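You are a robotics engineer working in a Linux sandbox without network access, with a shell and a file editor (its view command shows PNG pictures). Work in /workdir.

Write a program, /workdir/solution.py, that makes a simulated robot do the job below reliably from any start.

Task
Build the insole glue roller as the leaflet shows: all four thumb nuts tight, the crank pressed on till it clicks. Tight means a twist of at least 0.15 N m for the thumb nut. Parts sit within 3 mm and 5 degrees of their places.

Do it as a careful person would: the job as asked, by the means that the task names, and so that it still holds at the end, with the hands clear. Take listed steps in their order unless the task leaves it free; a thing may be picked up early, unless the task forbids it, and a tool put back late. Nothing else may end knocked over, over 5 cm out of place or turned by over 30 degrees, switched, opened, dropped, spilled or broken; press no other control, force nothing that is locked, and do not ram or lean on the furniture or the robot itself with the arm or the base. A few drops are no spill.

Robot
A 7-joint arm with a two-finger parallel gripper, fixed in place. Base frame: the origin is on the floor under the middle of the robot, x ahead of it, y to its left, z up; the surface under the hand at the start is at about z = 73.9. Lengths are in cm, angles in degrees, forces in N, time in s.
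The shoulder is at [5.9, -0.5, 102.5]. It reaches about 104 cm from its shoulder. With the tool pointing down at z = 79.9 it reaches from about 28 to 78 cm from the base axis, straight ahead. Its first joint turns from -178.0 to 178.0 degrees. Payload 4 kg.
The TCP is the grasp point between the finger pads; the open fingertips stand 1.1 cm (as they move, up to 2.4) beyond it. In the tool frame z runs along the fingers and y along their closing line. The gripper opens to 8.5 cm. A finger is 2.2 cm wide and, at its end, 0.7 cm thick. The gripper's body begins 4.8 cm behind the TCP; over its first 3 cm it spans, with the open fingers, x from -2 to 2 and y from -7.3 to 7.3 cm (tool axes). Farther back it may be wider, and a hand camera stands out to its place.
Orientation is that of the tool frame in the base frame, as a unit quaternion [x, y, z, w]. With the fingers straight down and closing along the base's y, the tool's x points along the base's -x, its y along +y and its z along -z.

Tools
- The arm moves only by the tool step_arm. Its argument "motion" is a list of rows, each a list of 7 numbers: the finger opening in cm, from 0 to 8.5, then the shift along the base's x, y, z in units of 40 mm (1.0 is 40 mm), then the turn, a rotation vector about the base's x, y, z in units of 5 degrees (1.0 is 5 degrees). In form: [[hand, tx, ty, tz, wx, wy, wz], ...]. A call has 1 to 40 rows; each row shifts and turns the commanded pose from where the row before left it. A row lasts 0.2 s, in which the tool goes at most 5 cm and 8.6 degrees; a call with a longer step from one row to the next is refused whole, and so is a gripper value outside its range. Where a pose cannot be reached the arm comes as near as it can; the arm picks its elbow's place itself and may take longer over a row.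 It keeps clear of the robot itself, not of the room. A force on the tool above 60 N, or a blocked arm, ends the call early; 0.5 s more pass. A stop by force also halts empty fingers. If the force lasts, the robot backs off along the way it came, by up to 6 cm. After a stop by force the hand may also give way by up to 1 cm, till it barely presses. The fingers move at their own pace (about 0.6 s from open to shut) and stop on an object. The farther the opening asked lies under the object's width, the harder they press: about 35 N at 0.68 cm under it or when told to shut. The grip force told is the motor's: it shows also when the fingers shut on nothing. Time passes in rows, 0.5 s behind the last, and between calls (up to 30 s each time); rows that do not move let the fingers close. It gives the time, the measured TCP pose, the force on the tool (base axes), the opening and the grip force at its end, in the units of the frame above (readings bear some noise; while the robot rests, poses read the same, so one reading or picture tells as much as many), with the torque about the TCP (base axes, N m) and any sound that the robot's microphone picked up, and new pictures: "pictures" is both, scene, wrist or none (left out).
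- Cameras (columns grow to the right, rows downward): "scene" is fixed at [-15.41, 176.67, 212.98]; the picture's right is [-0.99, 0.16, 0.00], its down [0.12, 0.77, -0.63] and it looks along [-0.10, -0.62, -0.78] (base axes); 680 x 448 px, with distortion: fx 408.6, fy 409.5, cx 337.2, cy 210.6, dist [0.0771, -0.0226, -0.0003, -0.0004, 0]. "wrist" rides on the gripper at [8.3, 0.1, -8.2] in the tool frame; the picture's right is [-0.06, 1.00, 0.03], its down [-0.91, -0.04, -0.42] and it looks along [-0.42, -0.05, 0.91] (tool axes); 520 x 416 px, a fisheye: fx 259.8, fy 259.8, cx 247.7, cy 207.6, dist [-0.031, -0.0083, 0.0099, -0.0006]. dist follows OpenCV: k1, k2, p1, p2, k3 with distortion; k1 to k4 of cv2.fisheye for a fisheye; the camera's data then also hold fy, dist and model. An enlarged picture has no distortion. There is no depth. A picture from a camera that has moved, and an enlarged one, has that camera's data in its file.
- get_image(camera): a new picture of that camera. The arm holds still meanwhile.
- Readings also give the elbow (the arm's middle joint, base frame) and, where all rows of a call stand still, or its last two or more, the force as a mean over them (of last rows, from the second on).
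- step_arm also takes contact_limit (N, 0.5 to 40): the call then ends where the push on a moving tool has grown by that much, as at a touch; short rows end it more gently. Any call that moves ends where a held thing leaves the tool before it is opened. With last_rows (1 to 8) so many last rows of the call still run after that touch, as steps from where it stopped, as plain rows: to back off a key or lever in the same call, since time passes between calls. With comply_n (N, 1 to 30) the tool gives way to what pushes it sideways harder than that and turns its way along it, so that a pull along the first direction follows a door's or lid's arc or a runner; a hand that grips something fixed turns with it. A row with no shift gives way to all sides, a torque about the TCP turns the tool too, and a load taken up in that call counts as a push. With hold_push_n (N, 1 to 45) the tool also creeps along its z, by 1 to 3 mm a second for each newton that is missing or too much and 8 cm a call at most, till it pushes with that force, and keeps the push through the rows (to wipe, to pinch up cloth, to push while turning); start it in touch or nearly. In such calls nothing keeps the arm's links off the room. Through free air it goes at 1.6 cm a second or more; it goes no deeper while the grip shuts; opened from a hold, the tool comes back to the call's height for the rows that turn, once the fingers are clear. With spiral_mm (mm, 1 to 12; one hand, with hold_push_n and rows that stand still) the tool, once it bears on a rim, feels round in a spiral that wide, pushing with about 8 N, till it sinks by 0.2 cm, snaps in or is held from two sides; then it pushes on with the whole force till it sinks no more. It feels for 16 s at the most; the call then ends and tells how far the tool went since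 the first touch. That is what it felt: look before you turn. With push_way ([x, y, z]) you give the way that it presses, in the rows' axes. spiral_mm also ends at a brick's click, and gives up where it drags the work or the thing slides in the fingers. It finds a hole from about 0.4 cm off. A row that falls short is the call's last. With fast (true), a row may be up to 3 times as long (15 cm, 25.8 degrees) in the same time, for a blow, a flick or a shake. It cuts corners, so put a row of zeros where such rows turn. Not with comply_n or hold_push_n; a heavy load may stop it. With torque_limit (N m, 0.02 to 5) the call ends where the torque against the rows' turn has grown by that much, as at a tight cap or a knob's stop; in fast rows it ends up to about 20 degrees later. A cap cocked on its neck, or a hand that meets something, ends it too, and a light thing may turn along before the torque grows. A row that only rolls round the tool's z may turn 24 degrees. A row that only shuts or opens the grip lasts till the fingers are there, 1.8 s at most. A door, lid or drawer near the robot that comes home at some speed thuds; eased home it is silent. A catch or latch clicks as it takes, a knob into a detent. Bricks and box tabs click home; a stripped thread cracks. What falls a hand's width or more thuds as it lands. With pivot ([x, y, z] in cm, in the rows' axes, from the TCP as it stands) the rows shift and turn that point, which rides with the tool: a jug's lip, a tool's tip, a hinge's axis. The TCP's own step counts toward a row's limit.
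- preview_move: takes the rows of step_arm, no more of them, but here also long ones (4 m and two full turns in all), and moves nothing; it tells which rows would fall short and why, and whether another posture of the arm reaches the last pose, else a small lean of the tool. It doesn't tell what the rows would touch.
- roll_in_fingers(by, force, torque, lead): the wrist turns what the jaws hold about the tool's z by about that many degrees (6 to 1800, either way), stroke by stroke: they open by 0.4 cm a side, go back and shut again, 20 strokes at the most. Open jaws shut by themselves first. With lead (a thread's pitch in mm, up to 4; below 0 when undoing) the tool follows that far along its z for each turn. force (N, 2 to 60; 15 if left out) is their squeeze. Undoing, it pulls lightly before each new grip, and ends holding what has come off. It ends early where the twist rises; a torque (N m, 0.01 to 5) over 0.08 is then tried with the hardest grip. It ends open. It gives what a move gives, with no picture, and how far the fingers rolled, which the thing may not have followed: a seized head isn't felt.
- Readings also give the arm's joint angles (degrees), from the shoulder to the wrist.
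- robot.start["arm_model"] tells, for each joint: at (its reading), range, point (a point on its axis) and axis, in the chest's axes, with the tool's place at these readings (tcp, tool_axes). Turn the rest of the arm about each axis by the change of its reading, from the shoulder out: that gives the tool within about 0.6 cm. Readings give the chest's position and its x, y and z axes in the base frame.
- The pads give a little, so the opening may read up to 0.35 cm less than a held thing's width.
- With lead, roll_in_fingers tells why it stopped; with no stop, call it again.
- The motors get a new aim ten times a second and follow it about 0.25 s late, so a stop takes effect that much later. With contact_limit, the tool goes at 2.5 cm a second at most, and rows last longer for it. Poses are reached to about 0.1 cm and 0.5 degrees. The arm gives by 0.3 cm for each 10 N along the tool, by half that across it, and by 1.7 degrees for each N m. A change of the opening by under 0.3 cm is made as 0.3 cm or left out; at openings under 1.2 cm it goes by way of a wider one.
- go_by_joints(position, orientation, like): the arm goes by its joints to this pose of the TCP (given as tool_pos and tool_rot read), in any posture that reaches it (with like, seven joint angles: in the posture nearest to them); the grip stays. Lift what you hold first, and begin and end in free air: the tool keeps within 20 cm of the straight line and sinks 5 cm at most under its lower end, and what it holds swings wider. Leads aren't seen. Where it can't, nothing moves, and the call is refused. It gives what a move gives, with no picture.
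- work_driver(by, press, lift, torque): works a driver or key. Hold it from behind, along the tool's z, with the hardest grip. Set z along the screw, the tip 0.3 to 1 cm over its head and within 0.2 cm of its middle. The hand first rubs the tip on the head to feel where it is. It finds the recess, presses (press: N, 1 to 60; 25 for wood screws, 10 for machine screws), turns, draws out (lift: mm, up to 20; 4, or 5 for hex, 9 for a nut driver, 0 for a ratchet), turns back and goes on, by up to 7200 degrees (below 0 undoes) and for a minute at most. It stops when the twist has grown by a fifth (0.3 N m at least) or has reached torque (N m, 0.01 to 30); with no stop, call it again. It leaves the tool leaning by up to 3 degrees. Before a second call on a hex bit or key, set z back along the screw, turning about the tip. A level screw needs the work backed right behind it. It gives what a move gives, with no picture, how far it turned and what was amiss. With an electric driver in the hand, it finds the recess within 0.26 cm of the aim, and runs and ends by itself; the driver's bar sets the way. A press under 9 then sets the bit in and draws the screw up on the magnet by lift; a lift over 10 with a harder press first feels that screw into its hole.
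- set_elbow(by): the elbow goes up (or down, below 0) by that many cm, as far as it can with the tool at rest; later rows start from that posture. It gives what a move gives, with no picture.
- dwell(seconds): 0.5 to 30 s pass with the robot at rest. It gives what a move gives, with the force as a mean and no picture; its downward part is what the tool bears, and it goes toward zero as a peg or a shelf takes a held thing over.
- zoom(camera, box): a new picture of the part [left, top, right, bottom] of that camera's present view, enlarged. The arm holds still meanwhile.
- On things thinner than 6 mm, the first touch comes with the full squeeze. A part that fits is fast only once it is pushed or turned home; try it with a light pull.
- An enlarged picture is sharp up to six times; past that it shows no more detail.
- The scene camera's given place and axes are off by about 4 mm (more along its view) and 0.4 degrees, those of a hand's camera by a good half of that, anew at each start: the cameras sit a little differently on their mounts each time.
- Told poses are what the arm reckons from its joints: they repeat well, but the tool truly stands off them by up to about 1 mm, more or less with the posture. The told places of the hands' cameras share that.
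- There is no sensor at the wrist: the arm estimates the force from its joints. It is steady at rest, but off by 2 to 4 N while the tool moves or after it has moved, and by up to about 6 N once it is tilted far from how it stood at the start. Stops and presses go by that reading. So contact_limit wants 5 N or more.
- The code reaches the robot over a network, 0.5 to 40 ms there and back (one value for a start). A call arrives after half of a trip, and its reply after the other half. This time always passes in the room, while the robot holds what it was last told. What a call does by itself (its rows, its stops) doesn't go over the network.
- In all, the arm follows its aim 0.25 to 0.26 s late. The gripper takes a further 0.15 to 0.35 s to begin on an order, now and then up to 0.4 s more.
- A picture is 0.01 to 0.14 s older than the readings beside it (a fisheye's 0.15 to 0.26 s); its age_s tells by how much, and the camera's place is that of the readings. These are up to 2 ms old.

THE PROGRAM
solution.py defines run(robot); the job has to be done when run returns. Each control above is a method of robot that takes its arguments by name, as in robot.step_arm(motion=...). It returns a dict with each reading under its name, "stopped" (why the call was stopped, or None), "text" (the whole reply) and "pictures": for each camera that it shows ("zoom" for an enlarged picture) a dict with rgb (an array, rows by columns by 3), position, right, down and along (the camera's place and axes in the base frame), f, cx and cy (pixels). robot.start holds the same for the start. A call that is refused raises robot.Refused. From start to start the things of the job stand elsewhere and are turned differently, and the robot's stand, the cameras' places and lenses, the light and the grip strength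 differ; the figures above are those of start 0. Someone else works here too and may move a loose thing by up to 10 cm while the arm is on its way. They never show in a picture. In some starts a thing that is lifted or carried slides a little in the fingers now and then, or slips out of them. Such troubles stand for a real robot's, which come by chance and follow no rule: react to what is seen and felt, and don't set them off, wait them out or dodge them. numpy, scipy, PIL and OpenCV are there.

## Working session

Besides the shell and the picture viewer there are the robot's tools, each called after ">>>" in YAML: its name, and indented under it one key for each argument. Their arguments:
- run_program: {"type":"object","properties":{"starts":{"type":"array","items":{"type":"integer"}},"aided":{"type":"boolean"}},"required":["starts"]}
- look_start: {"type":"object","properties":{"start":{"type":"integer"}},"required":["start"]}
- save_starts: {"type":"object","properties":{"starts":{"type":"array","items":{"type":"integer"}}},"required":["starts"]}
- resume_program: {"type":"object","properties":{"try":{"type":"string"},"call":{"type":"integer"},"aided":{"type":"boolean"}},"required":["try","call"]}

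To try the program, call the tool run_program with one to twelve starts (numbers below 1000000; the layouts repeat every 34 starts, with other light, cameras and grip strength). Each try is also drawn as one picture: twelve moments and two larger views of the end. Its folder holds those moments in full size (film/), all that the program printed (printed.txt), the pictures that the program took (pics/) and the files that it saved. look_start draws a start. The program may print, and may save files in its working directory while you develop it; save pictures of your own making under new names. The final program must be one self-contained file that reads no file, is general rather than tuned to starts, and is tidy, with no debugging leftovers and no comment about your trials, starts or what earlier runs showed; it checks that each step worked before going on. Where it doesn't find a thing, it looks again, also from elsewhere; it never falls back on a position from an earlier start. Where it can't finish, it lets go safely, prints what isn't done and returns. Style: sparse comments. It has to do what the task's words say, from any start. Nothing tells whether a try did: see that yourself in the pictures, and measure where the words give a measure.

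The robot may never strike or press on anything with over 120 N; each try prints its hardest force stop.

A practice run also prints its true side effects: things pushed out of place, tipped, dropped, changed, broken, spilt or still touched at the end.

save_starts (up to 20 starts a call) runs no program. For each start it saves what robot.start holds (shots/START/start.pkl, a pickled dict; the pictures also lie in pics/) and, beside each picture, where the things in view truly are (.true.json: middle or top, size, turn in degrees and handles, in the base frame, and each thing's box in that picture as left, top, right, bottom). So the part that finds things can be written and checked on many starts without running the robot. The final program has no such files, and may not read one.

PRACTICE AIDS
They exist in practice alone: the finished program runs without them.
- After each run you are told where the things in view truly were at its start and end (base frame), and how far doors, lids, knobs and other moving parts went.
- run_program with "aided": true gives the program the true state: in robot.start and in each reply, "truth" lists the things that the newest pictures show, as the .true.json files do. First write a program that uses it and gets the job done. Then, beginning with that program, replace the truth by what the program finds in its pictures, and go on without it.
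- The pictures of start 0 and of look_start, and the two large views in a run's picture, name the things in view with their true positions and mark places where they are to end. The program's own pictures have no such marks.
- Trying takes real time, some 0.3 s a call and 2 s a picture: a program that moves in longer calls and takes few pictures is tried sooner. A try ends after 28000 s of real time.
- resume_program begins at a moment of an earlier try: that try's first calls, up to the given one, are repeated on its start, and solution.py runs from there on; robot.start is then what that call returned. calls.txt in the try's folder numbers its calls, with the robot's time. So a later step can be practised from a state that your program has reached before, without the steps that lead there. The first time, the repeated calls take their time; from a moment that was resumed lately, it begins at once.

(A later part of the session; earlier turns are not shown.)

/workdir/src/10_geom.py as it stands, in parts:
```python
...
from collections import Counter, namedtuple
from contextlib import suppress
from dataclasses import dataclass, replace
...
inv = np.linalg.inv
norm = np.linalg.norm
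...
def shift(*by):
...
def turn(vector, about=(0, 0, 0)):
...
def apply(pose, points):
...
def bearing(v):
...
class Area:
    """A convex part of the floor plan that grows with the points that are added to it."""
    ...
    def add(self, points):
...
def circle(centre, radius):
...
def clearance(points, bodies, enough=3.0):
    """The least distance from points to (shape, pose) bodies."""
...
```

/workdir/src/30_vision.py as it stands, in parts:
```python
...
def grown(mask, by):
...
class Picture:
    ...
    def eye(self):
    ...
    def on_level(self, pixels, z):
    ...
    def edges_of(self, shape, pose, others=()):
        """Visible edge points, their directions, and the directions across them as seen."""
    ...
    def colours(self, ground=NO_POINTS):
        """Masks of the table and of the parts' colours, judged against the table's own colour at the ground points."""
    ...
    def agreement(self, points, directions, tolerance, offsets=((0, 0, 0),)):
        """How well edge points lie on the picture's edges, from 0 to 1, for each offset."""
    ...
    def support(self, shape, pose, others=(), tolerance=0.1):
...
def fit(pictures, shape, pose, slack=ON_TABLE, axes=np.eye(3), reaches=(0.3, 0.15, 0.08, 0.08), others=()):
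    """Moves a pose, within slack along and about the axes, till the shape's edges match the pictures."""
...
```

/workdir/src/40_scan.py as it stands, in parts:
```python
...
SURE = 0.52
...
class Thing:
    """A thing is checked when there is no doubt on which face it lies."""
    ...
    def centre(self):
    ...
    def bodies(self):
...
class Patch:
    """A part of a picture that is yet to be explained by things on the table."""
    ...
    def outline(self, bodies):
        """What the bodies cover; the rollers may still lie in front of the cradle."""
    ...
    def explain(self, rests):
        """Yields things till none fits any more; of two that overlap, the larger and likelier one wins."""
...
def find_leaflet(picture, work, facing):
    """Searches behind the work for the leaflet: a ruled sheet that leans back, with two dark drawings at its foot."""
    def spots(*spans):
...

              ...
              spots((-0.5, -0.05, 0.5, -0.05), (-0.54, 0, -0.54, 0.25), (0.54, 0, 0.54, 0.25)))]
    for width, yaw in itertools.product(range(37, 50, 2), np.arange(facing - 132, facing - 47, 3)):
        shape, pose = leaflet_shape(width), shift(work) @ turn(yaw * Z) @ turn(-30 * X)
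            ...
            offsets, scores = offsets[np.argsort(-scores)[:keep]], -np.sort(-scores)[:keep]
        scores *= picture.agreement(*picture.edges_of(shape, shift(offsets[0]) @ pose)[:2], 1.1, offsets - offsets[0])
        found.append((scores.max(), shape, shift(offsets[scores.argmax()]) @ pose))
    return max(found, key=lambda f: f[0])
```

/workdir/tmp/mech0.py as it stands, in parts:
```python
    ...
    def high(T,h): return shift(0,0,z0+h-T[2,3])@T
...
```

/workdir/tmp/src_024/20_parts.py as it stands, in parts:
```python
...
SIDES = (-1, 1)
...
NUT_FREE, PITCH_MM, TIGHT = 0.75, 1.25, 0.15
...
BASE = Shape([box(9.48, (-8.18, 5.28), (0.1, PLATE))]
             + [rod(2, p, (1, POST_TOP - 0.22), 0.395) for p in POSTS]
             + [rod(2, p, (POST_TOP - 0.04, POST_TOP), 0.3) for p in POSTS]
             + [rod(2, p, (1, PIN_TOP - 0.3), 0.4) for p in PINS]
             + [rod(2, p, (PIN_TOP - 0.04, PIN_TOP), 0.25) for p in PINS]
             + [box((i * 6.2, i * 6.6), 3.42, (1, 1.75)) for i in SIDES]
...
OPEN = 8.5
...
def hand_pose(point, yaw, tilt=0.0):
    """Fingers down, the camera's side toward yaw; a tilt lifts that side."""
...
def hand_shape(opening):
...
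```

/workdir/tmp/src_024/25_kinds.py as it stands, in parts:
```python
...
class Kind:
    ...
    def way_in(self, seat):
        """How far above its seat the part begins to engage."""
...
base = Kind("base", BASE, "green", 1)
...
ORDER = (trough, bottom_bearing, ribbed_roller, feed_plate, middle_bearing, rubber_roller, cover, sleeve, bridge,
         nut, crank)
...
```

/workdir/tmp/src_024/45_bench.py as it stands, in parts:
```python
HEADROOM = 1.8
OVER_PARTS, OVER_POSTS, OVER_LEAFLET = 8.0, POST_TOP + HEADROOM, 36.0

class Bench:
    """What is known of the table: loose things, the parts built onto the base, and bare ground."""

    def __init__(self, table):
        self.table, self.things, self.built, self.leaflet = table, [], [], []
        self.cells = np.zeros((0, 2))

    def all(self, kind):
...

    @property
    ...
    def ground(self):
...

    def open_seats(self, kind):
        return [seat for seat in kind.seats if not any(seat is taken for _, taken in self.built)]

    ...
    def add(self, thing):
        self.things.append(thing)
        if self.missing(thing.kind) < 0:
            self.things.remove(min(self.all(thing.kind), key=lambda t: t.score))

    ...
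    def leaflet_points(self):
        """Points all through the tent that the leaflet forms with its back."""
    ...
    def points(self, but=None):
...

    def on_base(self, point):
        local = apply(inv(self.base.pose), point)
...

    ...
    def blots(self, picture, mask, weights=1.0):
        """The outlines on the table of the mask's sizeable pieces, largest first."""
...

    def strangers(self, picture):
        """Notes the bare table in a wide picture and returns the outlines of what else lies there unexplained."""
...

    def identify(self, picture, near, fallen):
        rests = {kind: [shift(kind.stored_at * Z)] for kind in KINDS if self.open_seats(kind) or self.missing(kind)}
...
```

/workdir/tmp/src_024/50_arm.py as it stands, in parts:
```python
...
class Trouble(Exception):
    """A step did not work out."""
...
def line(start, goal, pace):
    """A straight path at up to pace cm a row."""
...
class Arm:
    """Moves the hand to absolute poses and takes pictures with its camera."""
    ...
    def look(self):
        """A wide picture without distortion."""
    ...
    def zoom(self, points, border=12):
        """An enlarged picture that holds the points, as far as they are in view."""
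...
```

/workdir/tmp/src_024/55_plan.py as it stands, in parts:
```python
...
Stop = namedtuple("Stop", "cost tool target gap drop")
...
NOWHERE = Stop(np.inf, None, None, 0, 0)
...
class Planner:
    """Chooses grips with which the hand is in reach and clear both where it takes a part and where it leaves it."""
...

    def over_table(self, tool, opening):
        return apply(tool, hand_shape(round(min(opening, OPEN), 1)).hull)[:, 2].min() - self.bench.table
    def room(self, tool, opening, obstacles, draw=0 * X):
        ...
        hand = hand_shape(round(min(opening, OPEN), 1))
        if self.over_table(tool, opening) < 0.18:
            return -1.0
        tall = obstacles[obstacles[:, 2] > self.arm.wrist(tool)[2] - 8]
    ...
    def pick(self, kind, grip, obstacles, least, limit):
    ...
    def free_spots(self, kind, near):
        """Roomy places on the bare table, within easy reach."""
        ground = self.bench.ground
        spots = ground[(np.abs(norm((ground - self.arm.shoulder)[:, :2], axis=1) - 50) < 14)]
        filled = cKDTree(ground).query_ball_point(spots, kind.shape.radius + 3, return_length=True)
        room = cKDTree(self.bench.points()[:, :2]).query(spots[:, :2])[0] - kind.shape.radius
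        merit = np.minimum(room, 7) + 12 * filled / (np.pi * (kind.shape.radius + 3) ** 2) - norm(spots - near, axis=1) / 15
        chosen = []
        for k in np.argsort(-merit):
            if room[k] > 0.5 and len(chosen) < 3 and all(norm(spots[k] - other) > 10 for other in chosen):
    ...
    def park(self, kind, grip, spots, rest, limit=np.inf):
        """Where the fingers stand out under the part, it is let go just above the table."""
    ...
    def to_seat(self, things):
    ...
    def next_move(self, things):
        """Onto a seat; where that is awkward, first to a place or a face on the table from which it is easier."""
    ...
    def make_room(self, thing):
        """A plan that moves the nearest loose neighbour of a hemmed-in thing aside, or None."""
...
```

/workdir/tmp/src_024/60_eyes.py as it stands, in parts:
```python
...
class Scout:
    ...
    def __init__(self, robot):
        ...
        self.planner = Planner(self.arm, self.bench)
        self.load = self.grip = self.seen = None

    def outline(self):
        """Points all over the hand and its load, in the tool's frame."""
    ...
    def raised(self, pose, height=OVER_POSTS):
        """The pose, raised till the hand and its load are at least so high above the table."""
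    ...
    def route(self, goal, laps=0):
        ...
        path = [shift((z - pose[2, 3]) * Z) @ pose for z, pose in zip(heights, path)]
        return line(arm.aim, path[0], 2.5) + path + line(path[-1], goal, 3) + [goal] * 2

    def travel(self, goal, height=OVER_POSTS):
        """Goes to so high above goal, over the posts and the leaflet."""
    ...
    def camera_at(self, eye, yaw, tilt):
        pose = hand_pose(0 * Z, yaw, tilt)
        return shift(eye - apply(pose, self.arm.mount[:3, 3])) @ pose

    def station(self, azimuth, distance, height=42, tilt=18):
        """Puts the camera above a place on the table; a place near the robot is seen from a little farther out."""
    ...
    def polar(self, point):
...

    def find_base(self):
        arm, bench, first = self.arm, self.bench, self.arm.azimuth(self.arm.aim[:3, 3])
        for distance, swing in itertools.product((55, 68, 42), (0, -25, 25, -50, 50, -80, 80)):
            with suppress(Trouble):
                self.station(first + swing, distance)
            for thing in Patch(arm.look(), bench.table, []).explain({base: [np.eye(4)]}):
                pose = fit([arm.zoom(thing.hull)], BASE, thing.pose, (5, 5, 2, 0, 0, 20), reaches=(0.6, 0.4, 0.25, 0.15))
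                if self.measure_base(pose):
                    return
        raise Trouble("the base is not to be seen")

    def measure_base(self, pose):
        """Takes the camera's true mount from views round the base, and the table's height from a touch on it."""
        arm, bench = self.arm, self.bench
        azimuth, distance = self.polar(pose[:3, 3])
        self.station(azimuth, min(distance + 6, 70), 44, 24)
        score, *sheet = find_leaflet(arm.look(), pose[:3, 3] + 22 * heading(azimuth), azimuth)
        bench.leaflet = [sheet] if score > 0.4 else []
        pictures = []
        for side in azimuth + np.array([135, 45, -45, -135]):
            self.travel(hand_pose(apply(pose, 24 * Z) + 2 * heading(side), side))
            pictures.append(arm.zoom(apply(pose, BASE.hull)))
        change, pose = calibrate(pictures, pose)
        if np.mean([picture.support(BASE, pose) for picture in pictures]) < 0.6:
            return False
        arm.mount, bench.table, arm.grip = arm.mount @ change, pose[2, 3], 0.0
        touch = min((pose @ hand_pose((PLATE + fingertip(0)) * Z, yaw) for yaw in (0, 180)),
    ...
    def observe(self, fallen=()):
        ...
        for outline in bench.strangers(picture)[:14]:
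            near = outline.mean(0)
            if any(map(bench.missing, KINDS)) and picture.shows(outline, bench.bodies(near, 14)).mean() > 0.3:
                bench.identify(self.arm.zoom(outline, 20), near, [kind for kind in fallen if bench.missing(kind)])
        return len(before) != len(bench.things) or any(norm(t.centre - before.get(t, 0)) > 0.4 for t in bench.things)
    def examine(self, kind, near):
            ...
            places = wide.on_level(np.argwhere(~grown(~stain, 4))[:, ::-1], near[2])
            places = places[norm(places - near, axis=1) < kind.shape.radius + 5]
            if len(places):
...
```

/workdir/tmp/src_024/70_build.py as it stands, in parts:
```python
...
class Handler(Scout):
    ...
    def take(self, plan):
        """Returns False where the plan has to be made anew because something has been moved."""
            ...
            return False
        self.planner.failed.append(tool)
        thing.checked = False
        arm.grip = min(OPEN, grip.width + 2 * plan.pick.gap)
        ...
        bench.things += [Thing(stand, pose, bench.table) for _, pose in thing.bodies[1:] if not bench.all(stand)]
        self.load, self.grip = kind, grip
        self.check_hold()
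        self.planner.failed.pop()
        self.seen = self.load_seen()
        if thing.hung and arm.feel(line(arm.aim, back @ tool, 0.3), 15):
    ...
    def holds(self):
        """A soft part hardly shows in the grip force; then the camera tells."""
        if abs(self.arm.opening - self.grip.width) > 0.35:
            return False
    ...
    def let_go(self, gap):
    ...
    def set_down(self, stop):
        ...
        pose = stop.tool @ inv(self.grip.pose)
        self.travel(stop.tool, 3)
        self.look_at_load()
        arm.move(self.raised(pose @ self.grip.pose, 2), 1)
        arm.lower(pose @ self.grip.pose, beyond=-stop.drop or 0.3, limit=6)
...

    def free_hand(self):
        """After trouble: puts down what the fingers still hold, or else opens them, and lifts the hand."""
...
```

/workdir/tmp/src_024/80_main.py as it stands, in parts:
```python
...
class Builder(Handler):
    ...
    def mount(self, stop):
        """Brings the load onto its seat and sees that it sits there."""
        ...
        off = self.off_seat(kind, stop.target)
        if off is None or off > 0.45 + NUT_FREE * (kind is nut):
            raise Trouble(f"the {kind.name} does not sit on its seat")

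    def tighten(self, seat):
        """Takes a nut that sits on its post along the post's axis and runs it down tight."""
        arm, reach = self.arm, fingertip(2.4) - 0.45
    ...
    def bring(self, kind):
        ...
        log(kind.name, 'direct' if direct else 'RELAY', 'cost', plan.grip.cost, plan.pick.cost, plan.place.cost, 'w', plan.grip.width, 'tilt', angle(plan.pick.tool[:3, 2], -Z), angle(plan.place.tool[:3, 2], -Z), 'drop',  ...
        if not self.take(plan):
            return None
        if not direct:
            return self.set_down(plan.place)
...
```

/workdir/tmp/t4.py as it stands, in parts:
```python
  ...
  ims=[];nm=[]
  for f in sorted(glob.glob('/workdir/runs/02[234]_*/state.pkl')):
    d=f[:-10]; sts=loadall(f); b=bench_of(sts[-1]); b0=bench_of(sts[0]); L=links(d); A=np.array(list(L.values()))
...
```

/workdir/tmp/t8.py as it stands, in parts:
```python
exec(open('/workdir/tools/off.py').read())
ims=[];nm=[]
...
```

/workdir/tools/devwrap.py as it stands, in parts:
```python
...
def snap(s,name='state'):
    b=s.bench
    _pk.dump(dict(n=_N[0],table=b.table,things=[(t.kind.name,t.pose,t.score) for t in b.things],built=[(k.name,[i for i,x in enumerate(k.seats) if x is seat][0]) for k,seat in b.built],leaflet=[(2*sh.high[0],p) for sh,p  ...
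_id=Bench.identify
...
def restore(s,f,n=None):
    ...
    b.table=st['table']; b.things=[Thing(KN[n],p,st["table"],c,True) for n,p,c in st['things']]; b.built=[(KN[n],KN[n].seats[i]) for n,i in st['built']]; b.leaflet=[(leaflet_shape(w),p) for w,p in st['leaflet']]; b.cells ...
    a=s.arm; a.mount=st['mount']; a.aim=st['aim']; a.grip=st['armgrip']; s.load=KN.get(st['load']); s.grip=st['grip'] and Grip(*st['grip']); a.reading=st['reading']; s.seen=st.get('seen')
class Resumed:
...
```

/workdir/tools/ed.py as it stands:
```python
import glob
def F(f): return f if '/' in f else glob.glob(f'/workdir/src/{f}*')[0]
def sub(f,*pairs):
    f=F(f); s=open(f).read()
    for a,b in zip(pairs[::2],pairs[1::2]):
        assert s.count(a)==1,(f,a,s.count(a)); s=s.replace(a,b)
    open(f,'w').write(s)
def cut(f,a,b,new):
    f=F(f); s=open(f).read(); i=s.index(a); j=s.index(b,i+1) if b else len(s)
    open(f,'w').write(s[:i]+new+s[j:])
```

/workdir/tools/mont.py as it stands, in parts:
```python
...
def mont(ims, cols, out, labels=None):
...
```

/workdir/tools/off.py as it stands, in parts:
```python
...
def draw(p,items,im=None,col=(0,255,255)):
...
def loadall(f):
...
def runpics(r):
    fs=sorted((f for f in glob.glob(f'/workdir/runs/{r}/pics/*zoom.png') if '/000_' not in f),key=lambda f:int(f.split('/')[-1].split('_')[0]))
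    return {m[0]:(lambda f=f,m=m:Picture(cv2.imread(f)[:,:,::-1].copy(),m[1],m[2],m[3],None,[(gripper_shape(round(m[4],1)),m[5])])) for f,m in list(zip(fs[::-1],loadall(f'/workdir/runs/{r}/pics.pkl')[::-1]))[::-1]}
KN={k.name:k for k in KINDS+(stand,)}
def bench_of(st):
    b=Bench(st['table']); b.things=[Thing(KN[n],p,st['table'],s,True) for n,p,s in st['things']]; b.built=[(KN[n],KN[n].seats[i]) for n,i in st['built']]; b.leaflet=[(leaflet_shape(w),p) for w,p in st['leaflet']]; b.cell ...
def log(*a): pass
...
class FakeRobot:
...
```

View /workdir/tmp/a.png

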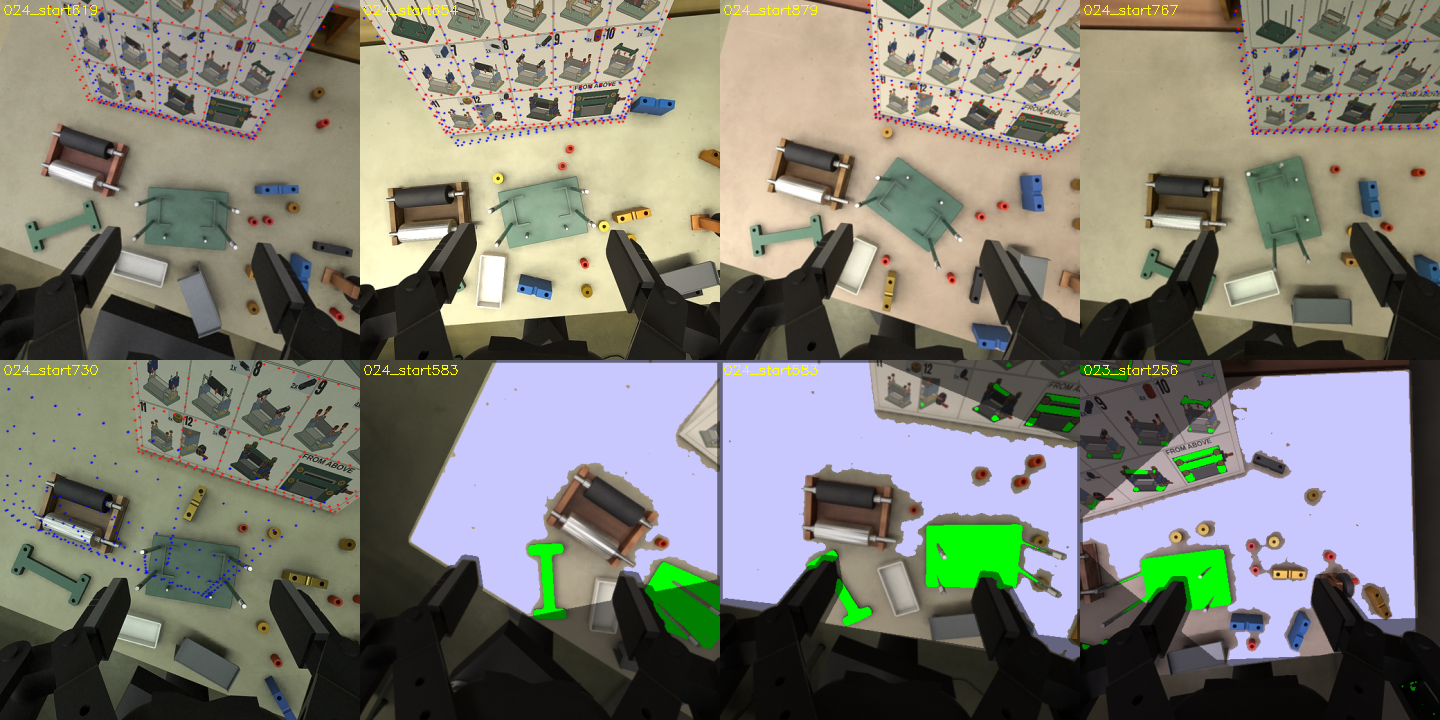

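```bash
cd /workdir && PYTHONPATH=tools python - <<'E'
from ed import *
sub('40','''        scores *= picture.agreement(*picture.edges_of(shape, shift(offsets[0]) @ pose)[:2], 1.1, offsets - offsets[0])
        found.append((scores.max(), shape, shift(offsets[scores.argmax()]) @ pose))
    return max(found, key=lambda f: f[0])
''','''        edges = picture.agreement(*picture.edges_of(shape, shift(offsets[0]) @ pose)[:2], 1.1, offsets - offsets[0])
        best = np.argmax(scores * edges)
        pose = fit([picture], shape, shift(offsets[best]) @ pose, reaches=(1.0, 0.7, 0.5))
        found.append((scores[best] * picture.support(shape, pose, tolerance=0.8), shape, pose))
    return max(found, key=lambda f: f[0])
''','np.arange(facing - 132, facing - 47, 3)','np.arange(facing - 130, facing - 49, 4)')
sub('45','''HEADROOM = 1.8
''','''HEADROOM, LEEWAY = 1.8, 5.0
''','''    """What is known of the table: loose things, the parts built onto the base, and bare ground."""
''','''    """What is known of the table: loose things, the parts built onto the base, and bare ground. Walls may stand
    beyond the explored area; the floor can look like the table, which is certain only within the proven area."""
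''','''        self.cells = np.zeros((0, 2))
''','''        self.cells, self.explored, self.proven = np.zeros((0, 2)), Area(), Area()
''','''        self.things.append(thing)
        if self''','''        self.things.append(thing)
        self.proven.add(circle(thing.centre, 1))
        if self''','''    def on_base(self, point):''','''    def overhang(self, points):
        """The shift by which points stand out too far beyond the explored area."""
        beyond = self.explored.beyond(points).max(0) - LEEWAY
        return max(0, beyond.max()) * self.explored.sides[beyond.argmax()] * (X + Y)

    def on_base(self, point):''')
cut('45','    def strangers','    def identify','''    def explore(self, patch):
        """Adds the bare table in a wide picture to the explored area, and returns its square centimetres."""
        picture = patch.picture
        inner = ~grown(~patch.colours["bare"], int(picture.f / (picture.eye[2] - self.table))) & patch.view
        cells = picture.on_level(np.argwhere(inner)[::3, ::-1], self.table)[:, :2]
        cells = np.rint(cells[norm(cells - picture.eye[:2], axis=1) < 40])
        self.explored.add(cells)
        return cells

    def strangers(self, picture):
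        """Notes the bare table in a wide picture and returns the outlines of what else lies there unexplained."""
        patch = Patch(picture, self.table, self.bodies(picture.eye, 45) + self.leaflet, self.ground)
        self.cells = np.unique(np.vstack([self.cells, self.explore(patch)]), axis=0)
        return self.blots(picture, patch.view & ~patch.colours["bare"], 0.02 + ~grown(patch.colours["plain"], 2))

''')
sub('55','''        if self.over_table(tool, opening) < 0.18:
''','''        if self.over_table(tool, opening) < 0.18 or self.bench.overhang(apply(tool, hand.hull)).any():
''','''        spots = ground[(np.abs(norm((ground - self.arm.shoulder)[:, :2], axis=1) - 50) < 14)]
''','''        spots = ground[np.abs(norm((ground - self.arm.shoulder)[:, :2], axis=1) - 50) < 14]
        spots = spots[self.bench.proven.beyond(spots).max(1) < -1]
''')
sub('60','''        self.load = self.grip = self.seen = None
''','''        self.load = self.grip = self.seen = None
        self.bench.explored.add(np.vstack([circle(0 * Z, 30), circle(self.arm.aim[:3, 3], 8)]))
''','''        pose = hand_pose(0 * Z, yaw, tilt)
        return shift(eye - apply(pose, self.arm.mount[:3, 3])) @ pose
''','''        pose = hand_pose(eye, yaw, tilt) @ shift(-self.arm.mount[:3, 3])
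        for _ in range(3):
            pose = shift(-self.bench.overhang(apply(pose, hand_shape(OPEN).hull))) @ pose
        return pose
''')
cut('60','    def find_base','        pictures = []','''    def find_base(self):
        first = self.arm.azimuth(self.arm.aim[:3, 3])
        for distance, swing in itertools.product((52, 66, 42), (0, 25, -25, 50, -50, 75, -75)):
            with suppress(Trouble):
                self.station(first + swing, distance)
            patch = Patch(self.arm.look(), self.bench.table, [])
            self.bench.explore(patch)
            if any(self.measure_base(thing.pose) for thing in patch.explain({base: [np.eye(4)]})):
                return
        raise Trouble("the base is not to be seen")

    def measure_base(self, pose):
        """Takes the camera's true mount from views round the base, and the table's height from a touch on it."""
        arm, bench = self.arm, self.bench
        azimuth, distance = self.polar(pose[:3, 3])
        self.station(azimuth, min(distance + 6, 70), 44, 24)
        wide, close = arm.look(), arm.zoom(apply(pose, BASE.hull), 20)
        pose = max((fit([close], BASE, pose @ turn(spin * Z, BASE.centre), (5, 5, 2, 0, 0, 20),
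                        reaches=(1.2, 0.9, 0.6, 0.4, 0.25, 0.15)) for spin in (0, 180)),
                   key=partial(close.support, BASE))
        bench.explore(Patch(wide, pose[2, 3], []))
        score, *sheet = find_leaflet(wide, pose[:3, 3], azimuth)
        if score > 0.35:
            bench.leaflet = [sheet]
            bench.proven.add(apply(sheet[1], sheet[0].hull))
''')
sub('60','kind.shape.radius + 5]','kind.shape.radius + (9 if bench.on_base(near) else 5)]',
'''        return line(arm.aim, path[0], 2.5) + path''','''        lifted = shift((path[0] - arm.aim)[2, 3] * Z) @ arm.aim
        return line(arm.aim, lifted, 2.5) + path''')
sub('70','''        self.planner.failed.append(tool)
''','','''        self.planner.failed.pop()
''','')
sub('55','''    def over_table(self''','''    @contextmanager
    def trying(self, tool):
        """A pose that leads to trouble stays noted as failed."""
        self.failed.append(tool)
        yield
        self.failed.pop()

    def over_table(self''')
sub('10','from contextlib import suppress','from contextlib import contextmanager, suppress')
sub('80','''        if not self.take(plan):
            return None
''','''        with self.planner.trying(plan.pick.tool):
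            if not self.take(plan):
                return None
''','''        if off is None or off > 0.45 + NUT_FREE * (kind is nut):
''','''        if off is None or off > 0.45 + NUT_FREE * (kind is nut):
            if off or kind.slides:
                short = shift((off or kind.way_in(stop.target) / 2) * (X if kind.draw else Z))
                self.bench.add(Thing(kind, self.bench.base.pose @ short @ stop.target, self.bench.table, SURE))
''')
for f in '/workdir/tools/off.py','/workdir/tools/devwrap.py':
    sub(f,"b.cells=st['cells'].astype(float)","b.cells=st['cells'].astype(float); b.explored.add(np.vstack([circle(0*Z,30),b.ground])); b.proven.add(st['proven'] if 'proven' in st else np.vstack([circle(t.centre,1) for t in b.things]+[apply(p,s.hull) for s,p in b.leaflet]))")
sub('/workdir/tools/devwrap.py',"cells=b.cells.astype(np.int16),","cells=b.cells.astype(np.int16),proven=b.proven.corners,explored=b.explored.corners,")
E
cat > tmp/t6.py <<'E'
exec(open('/workdir/tools/off.py').read())
ims=[];nm=[]
for f in sorted(glob.glob('/workdir/runs/02[234]_*/state.pkl')+glob.glob('/workdir/runs/019_*/state.pkl')):
    st=loadall(f)[0]; b=bench_of(st); az=bearing(b.base.pose[:3,3]-(6,0,0)); r=f.split('/')[-2]
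    w,T=st['leaflet'][0]
    P=runpics(r); meta={m[0]:m for m in loadall(f'/workdir/runs/{r}/pics.pkl')}
    ns=sorted(P); k=[i for i in range(len(ns)) if meta[ns[i]][1][2,3]<b.table+36][0]-1; wide=P[ns[k]]()
    for i in range(k):
        if meta[ns[i]][2]<330:
            ts=list(Patch(P[ns[i]](),73.9,[]).explain({base:[np.eye(4)]}))
            if ts: break
    ps=[fit([wide], BASE, ts[0].pose @ turn(spin * Z, BASE.centre), (5, 5, 2, 0, 0, 20), reaches=(1.2, 0.9, 0.6, 0.4, 0.25, 0.15)) for spin in (0, 180)]
    ss=[wide.support(BASE,p) for p in ps]; pose=ps[np.argmax(ss)]
    t=time.time(); sc,sh,Q=find_leaflet(wide,pose[:3,3],az); t=time.time()-t
    d=max(norm(apply(Q,s*sh.high[0]*X)-apply(T,s*w/2*X)) for s in SIDES); e=d6(b.base.pose,pose)
    print(r[2:].replace('start',''),'%.2f d%.1f; %.2f/%.2f e%.1f z%.1f'%(sc,d,*ss,norm(e[:2]),e[2]),end=' | ')
    if d>2.3 or sc<.62: ims.append(cv2.resize(draw(wide,[(sh,Q)],col=(0,0,255))[:int(wide.size[1]*.55)],(380,209),interpolation=cv2.INTER_AREA)); nm.append(r)
print(t); mont(ims,4,'/workdir/tmp/a.png',nm)
E
python tmp/t6.py
```

```text
9_1 0.78 d0.5; 0.85/0.29 e0.2 z-0.1 | 9_10 0.69 d0.4; 0.81/0.20 e0.3 z-0.2 | 9_21 0.82 d0.6; 0.85/0.22 e0.1 z0.4 | 9_23 0.70 d1.9; 0.85/0.21 e0.2 z-0.6 | 9_27 0.86 d1.2; 0.81/0.29 e0.1 z0.1 | 9_30 0.79 d0.6; 0.83/0.27 e0.1 z0.0 | 9_32 0.84 d1.1; 0.78/0.29 e0.1 z-0.1 | 9_9 0.76 d1.1; 0.85/0.25 e0.3 z-0.0 | 2_1 0.75 d1.7; 0.84/0.28 e0.2 z-0.1 | 2_11 0.76 d1.0; 0.82/0.25 e0.4 z0.1 | 2_21 0.90 d0.6; 0.85/0.22 e0.1 z0.4 | 2_30 0.68 d1.5; 0.84/0.29 e0.1 z0.0 | 2_32 0.81 d1.2; 0.79/0.29 e0.1 z-0.1 | 2_6 0.66 d1.7; 0.87/0.25 e0.2 z0.3 | 3_114 0.79 d1.4; 0.84/0.24 e0.2 z-0.4 | 3_149 0.80 d1.5; 0.86/0.31 e0.1 z0.0 | 3_185 0.75 d2.1; 0.80/0.24 e0.0 z-0.1 | 3_221 0.82 d0.7; 0.85/0.26 e0.2 z-0.2 | 3_256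 0.87 d1.2; 0.66/0.15 e0.2 z-0.1 | 3_294 0.79 d0.6; 0.80/0.24 e0.1 z-0.2 | 3_330 0.84 d1.1; 0.82/0.31 e0.2 z0.5 | 3_365 0.76 d0.8; 0.81/0.31 e0.2 z0.2 | 3_400 0.80 d0.8; 0.81/0.25 e0.4 z0.0 | 3_439 0.76 d0.9; 0.78/0.31 e0.2 z0.2 | 3_444 0.67 d1.4; 0.86/0.27 e0.2 z-0.2 | 3_480 0.82 d0.4; 0.77/0.28 e0.1 z-0.1 | 4_510 0.74 d0.6; 0.76/0.22 e0.4 z0.1 | 4_547 0.68 d1.5; 0.87/0.30 e0.1 z-0.1 | 4_583 0.74 d1.1; 0.82/0.26 e0.2 z-0.2 | 4_619 0.83 d2.1; 0.84/0.22 e0.1 z0.5 | 4_654 0.82 d2.4; 0.87/0.26 e0.2 z0.1 | 4_694 0.79 d2.4; 0.81/0.15 e0.1 z0.5 | 4_730 0.89 d33.1; 0.88/0.26 e0.3 z0.2 | 4_767 0.68 d0.8; 0.83/0.32 e0.2 z0.0 | 4_802 0.76 d2.6; 0.87/0.26 e0.2 z-0.6 | 4_844 0.86 d1.7; 0.85/0.25 e0.3 z-0.2 | 4_879 0.88 d0.9; 0.86/0.24 e0.2 z0.1 | 4_917 0.75 d1.8; 0.83/0.28 e0.2 z0.2 | 0.8186783790588379
```

View /workdir/tmp/a.png

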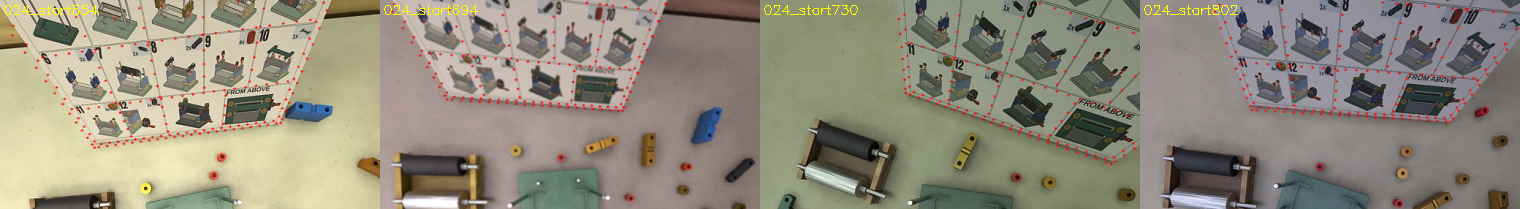

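```bash
cd /workdir && PYTHONPATH=tools python - <<'E'
from ed import *
sub('60','kind.shape.radius + (9 if bench.on_base(near) else 5)]','kind.shape.radius + 5 + 0.4 * (near[2] - bench.table)]',
'''                near = outline.mean(0)
                near += (picture.eye - near) * (0.2 if bench.on_base(near) else 0.04)
''','''                ray = np.linspace(outline.mean(0), picture.eye, 26)
                near = ray[5 if any(map(bench.on_base, ray[:9])) else 1]
''')
E
cat tmp/t_mc.py; cat tmp/t_reach.py | head -30
```

```text
exec(open('/workdir/tools/off.py').read())
from scipy.spatial import ConvexHull
def stable(kind):
    pts=rng.uniform(kind.shape.low,kind.shape.high,(20000,3)); com=pts[kind.shape.contains(pts)].mean(0); d=unit(rng.normal(size=3)-Z*.7)
    h=lambda d:((kind.shape.hull-com)@d.T).max(0)
    for s in np.geomspace(.12,.002,150):
        c=np.vstack([d,unit(d+rng.normal(size=(30,3))*s/2)]); d=c[h(c).argmin()]
    return kind.lying(unit(np.cross(d,-Z))*angle(d,-Z))
def chain(pl,th):
    ch=[]
    for i in range(9):
        p=pl.next_move([th]) or pl.make_room(th)
        if not p:
            s=pl.shove(th); ch.append('shove' if s else 'NONE')
            if not s: break
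            way=unit(s[1][:3,3]-s[0][:3,3]); oth=pl.bench.points(th)
            for k in range(24):
                if clearance(oth,[(th.kind.shape,shift(.2*way)@th.pose)])>0: th.pose=shift(.2*way)@th.pose
            continue
        d=any(p.place.target is s for s in th.kind.seats)
        ch.append(f"{'D' if d else 'r' if p.pick.target is th else 'aside'}{angle(p.pick.tool[:3,2],-Z):.0f}/{angle(p.place.tool[:3,2],-Z):.0f}w{p.grip.width}")
        if d: break
        p.pick.target.pose=p.place.target
    return ch
RUNS=sorted(glob.glob('/workdir/runs/02[23]_*/state.pkl'))
def case(seed):
    global rng; rng=np.random.default_rng(seed)
    f=RUNS[rng.integers(len(RUNS))]; s=int(f.split('start')[1].split('/')[0]); st=loadall(f); st=st[rng.integers(len(st))]; b=bench_of(st)
    kind=next(k for k in ORDER if b.open_seats(k))
    if not b.all(kind): return
    th=b.all(kind)[rng.integers(len(b.all(kind)))]; b.things.remove(th); rest=stable(kind); P=b.points()
    for i in range(400):
        p=th.centre+(b.base.centre-th.centre)*rng.random()**2+rng.normal(size=3)*5; p[2]=b.table; pose=shift(p)@turn(rng.uniform(0,360)*Z)@rest
        if 1.2>clearance(P,[(kind.shape,pose)])>0.05 and clearance(apply(pose,kind.shape.skin),b.bodies())>0.05 and norm(b.ground-p,axis=1).min()<3: break
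    else: return
    nb=min(b.things,key=lambda t:clearance(apply(pose,kind.shape.skin),t.bodies,50)); g=clearance(apply(pose,kind.shape.skin),nb.bodies,50)
    th.pose=pose; b.things.append(th); return Planner(Arm(FakeRobot(s%34)),b),th,(nb.kind.name if g<1.5 else 'leaflet',round(float(g),1))
if sys.argv[1]=='480':
    for st in loadall('/workdir/runs/023_start480/state.pkl')[-1:]:
        b=bench_of(st); th=b.all(bottom_bearing)[0]; th.pose=shift(33.12,-26.42,b.table)@turn(-22*Z)@bottom_bearing.rests[1]; print(chain(Planner(Arm(FakeRobot(4)),b),th))
    b=bench_of(loadall('/workdir/runs/023_start400/state.pkl')[-1]); p=Planner(Arm(FakeRobot(26)),b).to_seat(b.all(crank)); print(p and (p.grip.cost,p.pick.cost,p.place.cost,p.grip.width))
elif sys.argv[1].isdigit():
  T0=time.time()
  for seed in range(int(sys.argv[1]),10**6):
    if time.time()-T0>520: break
    c=case(seed)
    if not c: continue
    t=time.time(); pl,th,nb=c; pose=th.pose; ch=chain(pl,th)
    print(len(ch),seed,th.kind.name,np.round(pose[2,:3],1),'r',round(norm(pose[:2,3]-(6,0))),*nb,*ch,round(time.time()-t),flush=True)
exec(open('/workdir/tools/off.py').read())
import json
def layout(s):
    th=[t for n in ('scene','wrist') for t in json.load(open(f'/workdir/shots/{s}/pics/000_{n}.true.json'))['things']]
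    t=[t for t in th if 'base' in t['name']][0]; tab=t['foot_top_z'][0]
    b=Bench(tab); b.add(Thing(base,shift(*t['centre'][:2],tab)@turn(t['yaw']*Z)@shift(0,1.45,0),tab)); return b,Arm(FakeRobot(s)),th
if __name__=='__main__':
  for s in range(34):
    b,a,_=layout(s); pl=Planner(a,b); B=b.base.pose; tl=[]
    for seat in nut.seats:
        c=(B@seat)[:3,3]+.9*Z
        tl.append([next(t for t in range(60) if a.reaches(shift(up*Z)@hand_pose(c,a.azimuth(c),t)@shift(0,0,.5-fingertip(2.4)),.5)) for up in (0.8,2.3)])
    b.built=[(k,x) for k in ORDER[:-1] for x in k.seats]; ob=b.obstacles(B[:3,3]); ok=[]
    for g in sorted(crank.grips,key=lambda g:g.cost):
        tool=B@crank.seats[0]@g.pose
        if a.reaches(tool) and a.reaches(shift(2.3*B[:3,0])@tool) and crank.fits_hand(g) and pl.room(tool,g.width+.6,ob)>.3:
            z=g.pose[:3,2]; ok.append((g.width,round(np.degrees(np.arctan2(z[1],-z[2]))),round(np.degrees(np.arcsin(-z[0]))),'o' if g.pose[0,0]>0 else 'i'))
    print(s,round(norm((B[:3,3]-a.shoulder)[:2])),round(wrap(bearing(B[:3,0])-a.azimuth(B[:3,3]))),[t for t in tl if t[1]],len(ok),*[' '.join(map(str,o))+';' for o in ok[:3]])
```

```bash
cd /workdir && cat > tmp/t9.py <<'E'
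import sys; part=int(sys.argv[1]); sys.argv[1]='x'
exec(open('/workdir/tmp/t_mc.py').read())
for f in sorted(glob.glob('/workdir/runs/02[234]_*/state.pkl'))[part::2]:
    s=int(f.split('start')[1].split('/')[0])
    if s==730: continue
    b=bench_of(loadall(f)[0]); pl=Planner(Arm(FakeRobot(s%34)),b); out=[]; nsp=[len(pl.free_spots(k,b.base.centre)) for k in (trough,bottom_bearing,feed_plate)]
    for kind in ORDER:
        while b.open_seats(kind):
            if not b.all(kind): out.append('no '+kind.name); b.built.append((kind,b.open_seats(kind)[0])); continue
            for i in range(4):
                p=pl.next_move(b.all(kind)) or pl.make_room(b.all(kind)[0])
                if not p: break
                if any(p.place.target is x for x in kind.seats): break
                out.append('r:'+kind.name[:6]); p.pick.target.pose=p.place.target
            if not p or i==3: out.append('FAIL '+kind.name); b.things.remove(b.all(kind)[0]); b.built.append((kind,b.open_seats(kind)[0])); continue
            if p.cost>7: out.append('%s %.1f'%(kind.name[:6],p.cost))
            b.things.remove(p.pick.target); b.built.append((kind,p.place.target))
    print(s,''.join(map(str,nsp)),*out,end=' | ',flush=True)
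E
export OMP_NUM_THREADS=1 OPENBLAS_NUM_THREADS=1; (timeout 560 python tmp/t9.py 0 > tmp/o0.txt 2>&1 & timeout 560 python tmp/t9.py 1 > tmp/o1.txt 2>&1; wait); cat tmp/o0.txt; echo; cat tmp/o1.txt
```

```text
1 131 middle 7.6 | 21 030 bottom 7.3 r:middle | 32 130 r:bottom | 114 030 | 185 030 | 256 131 | 330 131 | 400 131 r:crank | 444 230 | 510 131 feed p 8.0 | 583 232 | 654 232 r:middle | 802 030 | 879 131 | 
11 131 | 30 030 | 6 030 middle 7.4 | 149 030 | 221 130 middle 7.3 | 294 232 no rubber roller | 365 232 feed p 7.3 | 439 231 | 480 231 FAIL buffer sleeve | 547 110 | 619 333 | 694 030 middle 7.4 | 767 130 bearin 8.2 r:crank | 844 030 | 917 131 | 
```

```bash
cd /workdir && cat > tmp/t10.py <<'E'
exec(open('/workdir/tools/off.py').read())
ims=[];nm=[]
for r in '023_start480 022_start21 022_start30 023_start294 024_start547 023_start114 024_start802 024_start694'.split():
    s=int(r[9:]); b=bench_of(loadall(f'/workdir/runs/{r}/state.pkl')[0]); c=b.base.centre[:2]*.8
    im=np.full((380,380,3),255,np.uint8); px=lambda p:np.clip(np.rint((p[...,:2]-c)*(2.8,-2.8)+190).astype(np.int32),0,379)
    for pts,col in (b.cells,(170,170,170)),(b.points(),(0,130,0)),(np.vstack([t.hull for t in b.all(sleeve)]),(0,0,255)):
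        for u in np.unique(px(pts),axis=0): cv2.circle(im,tuple(u),1,col,-1)
    cv2.polylines(im,[px(b.explored.corners)],True,(255,0,0)); cv2.polylines(im,[px(b.proven.corners)],True,(255,0,255))
    for rad in 2,36,64: cv2.circle(im,tuple(px(np.array([6,0.]))),int(rad*2.8),(0,0,0))
    ims.append(im); nm.append(r)
mont(ims,4,'/workdir/tmp/a.png',nm)
b=bench_of(loadall(f'/workdir/runs/023_start480/state.pkl')[0]); pl=Planner(Arm(FakeRobot(4)),b)
for t in b.all(sleeve): print(t.centre,norm(t.centre[:2]-(6,0)),b.explored.beyond(t.centre[None]).max(),clearance(b.leaflet_points(),t.bodies,20),bool(pl.to_seat([t])))
E
python tmp/t10.py
```

```text
[ 72.29 -13.88  74.93] 67.72692648240925 -12.941857658071982 12.362849999451836 True
[ 43.31 -39.88  74.93] 54.61688255473633 -25.770342888320727 20 True
[ 37.79 -37.63  74.93] 49.26502159484845 -31.691594430176558 20 True
[ 66.21 -62.8   74.93] 87.00206393291676 5.345248071245351 7.822998586864285 False
```

View /workdir/tmp/a.png

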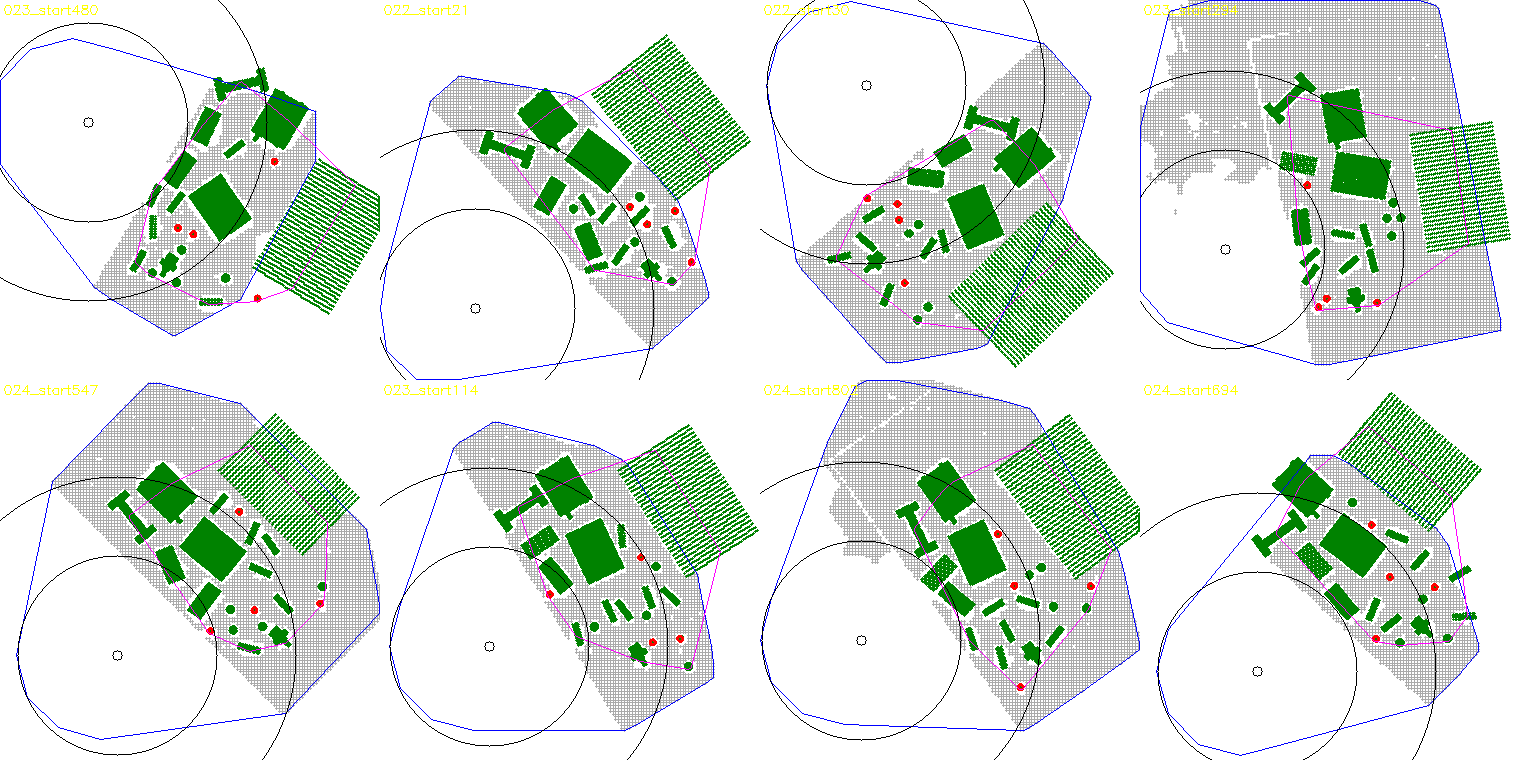

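```bash
cd /workdir && PYTHONPATH=tools python - <<'E'
from ed import *
sub('45','''        self.proven.add(circle(thing.centre, 1))
''','''        self.explored.add(circle(thing.centre, 7))
        self.occupied.add(circle(thing.centre, 1))
''','self.cells, self.explored, self.proven =','self.cells, self.explored, self.occupied =',
'''    """What is known of the table: loose things, the parts built onto the base, and bare ground. Walls may stand
    beyond the explored area; the floor can look like the table, which is certain only within the proven area."""
''','''    """What is known of the table: loose things, the parts built onto the base, and bare ground."""
''','''        """The shift by which points stand out too far beyond the explored area."""
''','''        """The shift by which points stand out too far beyond the explored area, where there may be a wall."""
''','''    def open_seats(self''','''    def sure_ground(self):
        """The floor can look like the table, which is taken as sure only behind and beside the things on it."""
        beyond, front = self.occupied.beyond(self.ground), self.occupied.beyond(np.zeros((1, 3))).argmax()
        return self.ground[(beyond[:, front] < -1) & (beyond.max(1) < 14)]

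    def open_seats(self''')
sub('55','''        ground = self.bench.ground
        spots = ground[np.abs(norm((ground - self.arm.shoulder)[:, :2], axis=1) - 50) < 14]
        spots = spots[self.bench.proven.beyond(spots).max(1) < -1]
        filled = cKDTree(ground).query_ball_point(spots, kind.shape.radius + 3, return_length=True)
        room = cKDTree(self.bench.points()[:, :2]).query(spots[:, :2])[0] - kind.shape.radius
        merit = np.minimum(room, 7) + 12 * filled / (np.pi * (kind.shape.radius + 3) ** 2) - norm(spots - near, axis=1) / 15
''','''        spots, around = self.bench.sure_ground(), kind.shape.radius + 3
        spots = spots[np.abs(norm((spots - self.arm.shoulder)[:, :2], axis=1) - 51) < 15]
        bare = cKDTree(self.bench.ground).query_ball_point(spots, around, return_length=True) / (np.pi * around ** 2)
        room = cKDTree(self.bench.points()[:, :2]).query(spots[:, :2])[0] - kind.shape.radius
        merit = np.minimum(room, 7) + 12 * bare - norm(spots - near, axis=1) / 15
''')
sub('60','''        if score > 0.35:
            bench.leaflet = [sheet]
            bench.proven.add(apply(sheet[1], sheet[0].hull))
''','''        bench.leaflet = [sheet] if score > 0.35 else []
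''','self.load = self.grip = self.seen = None','self.load = self.grip = self.seen = self.origin = None')
sub('70','''        self.load, self.grip = kind, grip
''','''        self.load, self.grip, self.origin = kind, grip, tool @ inv(grip.pose)
''','''        if abs(self.arm.opening - self.grip.width) > 0.35:''','''        if not self.load or abs(self.arm.opening - self.grip.width) > 0.35:''',
'''        self.travel(stop.tool, 3)
''','''        self.travel(shift(3 * Z) @ stop.tool, 3)
''','self.raised(pose @ self.grip.pose, 2), 1)','self.raised(shift(2 * Z) @ pose @ self.grip.pose, 2), 1)')
cut('70','    def free_hand',None,'''    def resting_places(self, kind):
        """A free spot on the table for each face of the load, and at last the place from which it came."""
        for rest in () if kind.rolls else kind.rests:
            yield self.planner.park(kind, self.grip, self.planner.free_spots(kind, self.arm.aim[:3, 3]), rest)
        yield Stop(0, self.origin @ self.grip.pose, self.origin, 0.4, 0)

    def free_hand(self):
        """After trouble: puts down what the fingers still hold, or else opens them, and lifts the hand."""
        for stop in self.resting_places(self.load) if self.holds() else ():
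            if stop is not NOWHERE:
                with suppress(Trouble):
                    self.set_down(stop)
                if not self.holds():
                    break
        with suppress(Trouble):
            self.let_go(0.4)


''')
for f in '/workdir/tools/off.py','/workdir/tools/devwrap.py':
    sub(f,"b.explored.add(np.vstack([circle(0*Z,30),b.ground])); b.proven.add(st['proven'] if 'proven' in st else np.vstack([circle(t.centre,1) for t in b.things]+[apply(p,s.hull) for s,p in b.leaflet]))","b.explored.add(st.get('explored',np.vstack([circle(0*Z,30),b.ground]+[circle(t.centre,7) for t in b.things]))); b.occupied.add(st.get('occupied',np.vstack([circle(t.centre,1) for t in b.things])))")
sub('/workdir/tools/devwrap.py',"proven=b.proven.corners","occupied=b.occupied.corners,origin=s.origin","s.seen=st.get('seen')","s.seen=st.get('seen'); s.origin=st.get('origin')")
E
export OMP_NUM_THREADS=1 OPENBLAS_NUM_THREADS=1; (timeout 560 python tmp/t9.py 0 > tmp/o0.txt 2>&1 & timeout 560 python tmp/t9.py 1 > tmp/o1.txt 2>&1; wait); cat tmp/o0.txt; echo; cat tmp/o1.txt; echo; grep -n "rubber\|cradle\|ribbed" runs/023_start294/log.txt | head
```

```text
1 232 middle 7.6 | 21 232 bottom 7.3 r:middle | 32 332 r:bottom | 114 333 | 185 333 | 256 333 | 330 333 | 400 333 r:crank | 444 333 | 510 332 feed p 8.0 | 583 333 | 654 333 r:middle | 802 332 | 879 332 | 
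11 333 | 30 232 | 6 332 middle 7.4 | 149 232 | 221 332 middle 7.3 | 294 333 no rubber roller | 365 333 feed p 7.3 | 439 333 | 480 333 | 547 332 | 619 333 | 694 131 middle 7.4 | 767 332 r:crank | 844 333 | 917 333 | 
1:[29]   identify [51.56 41.79] [('ribbed roller', 0.78), ('cradle', 0.72)]  31.49
31:[87] missing ['rubber roller']
58:[167] ribbed roller direct cost 0.0 0.46 0.78 w 4.38 tilt 0.0 0.0 drop 0
83:[256]   examined rubber roller [51.34 49.81 75.74] 4 [51.58 48.46 76.97] 79.85 0.89
84:[256] rubber roller direct cost 0.0 0.69 0.19 w 4.38 tilt 4.86 0.0 drop 0
```

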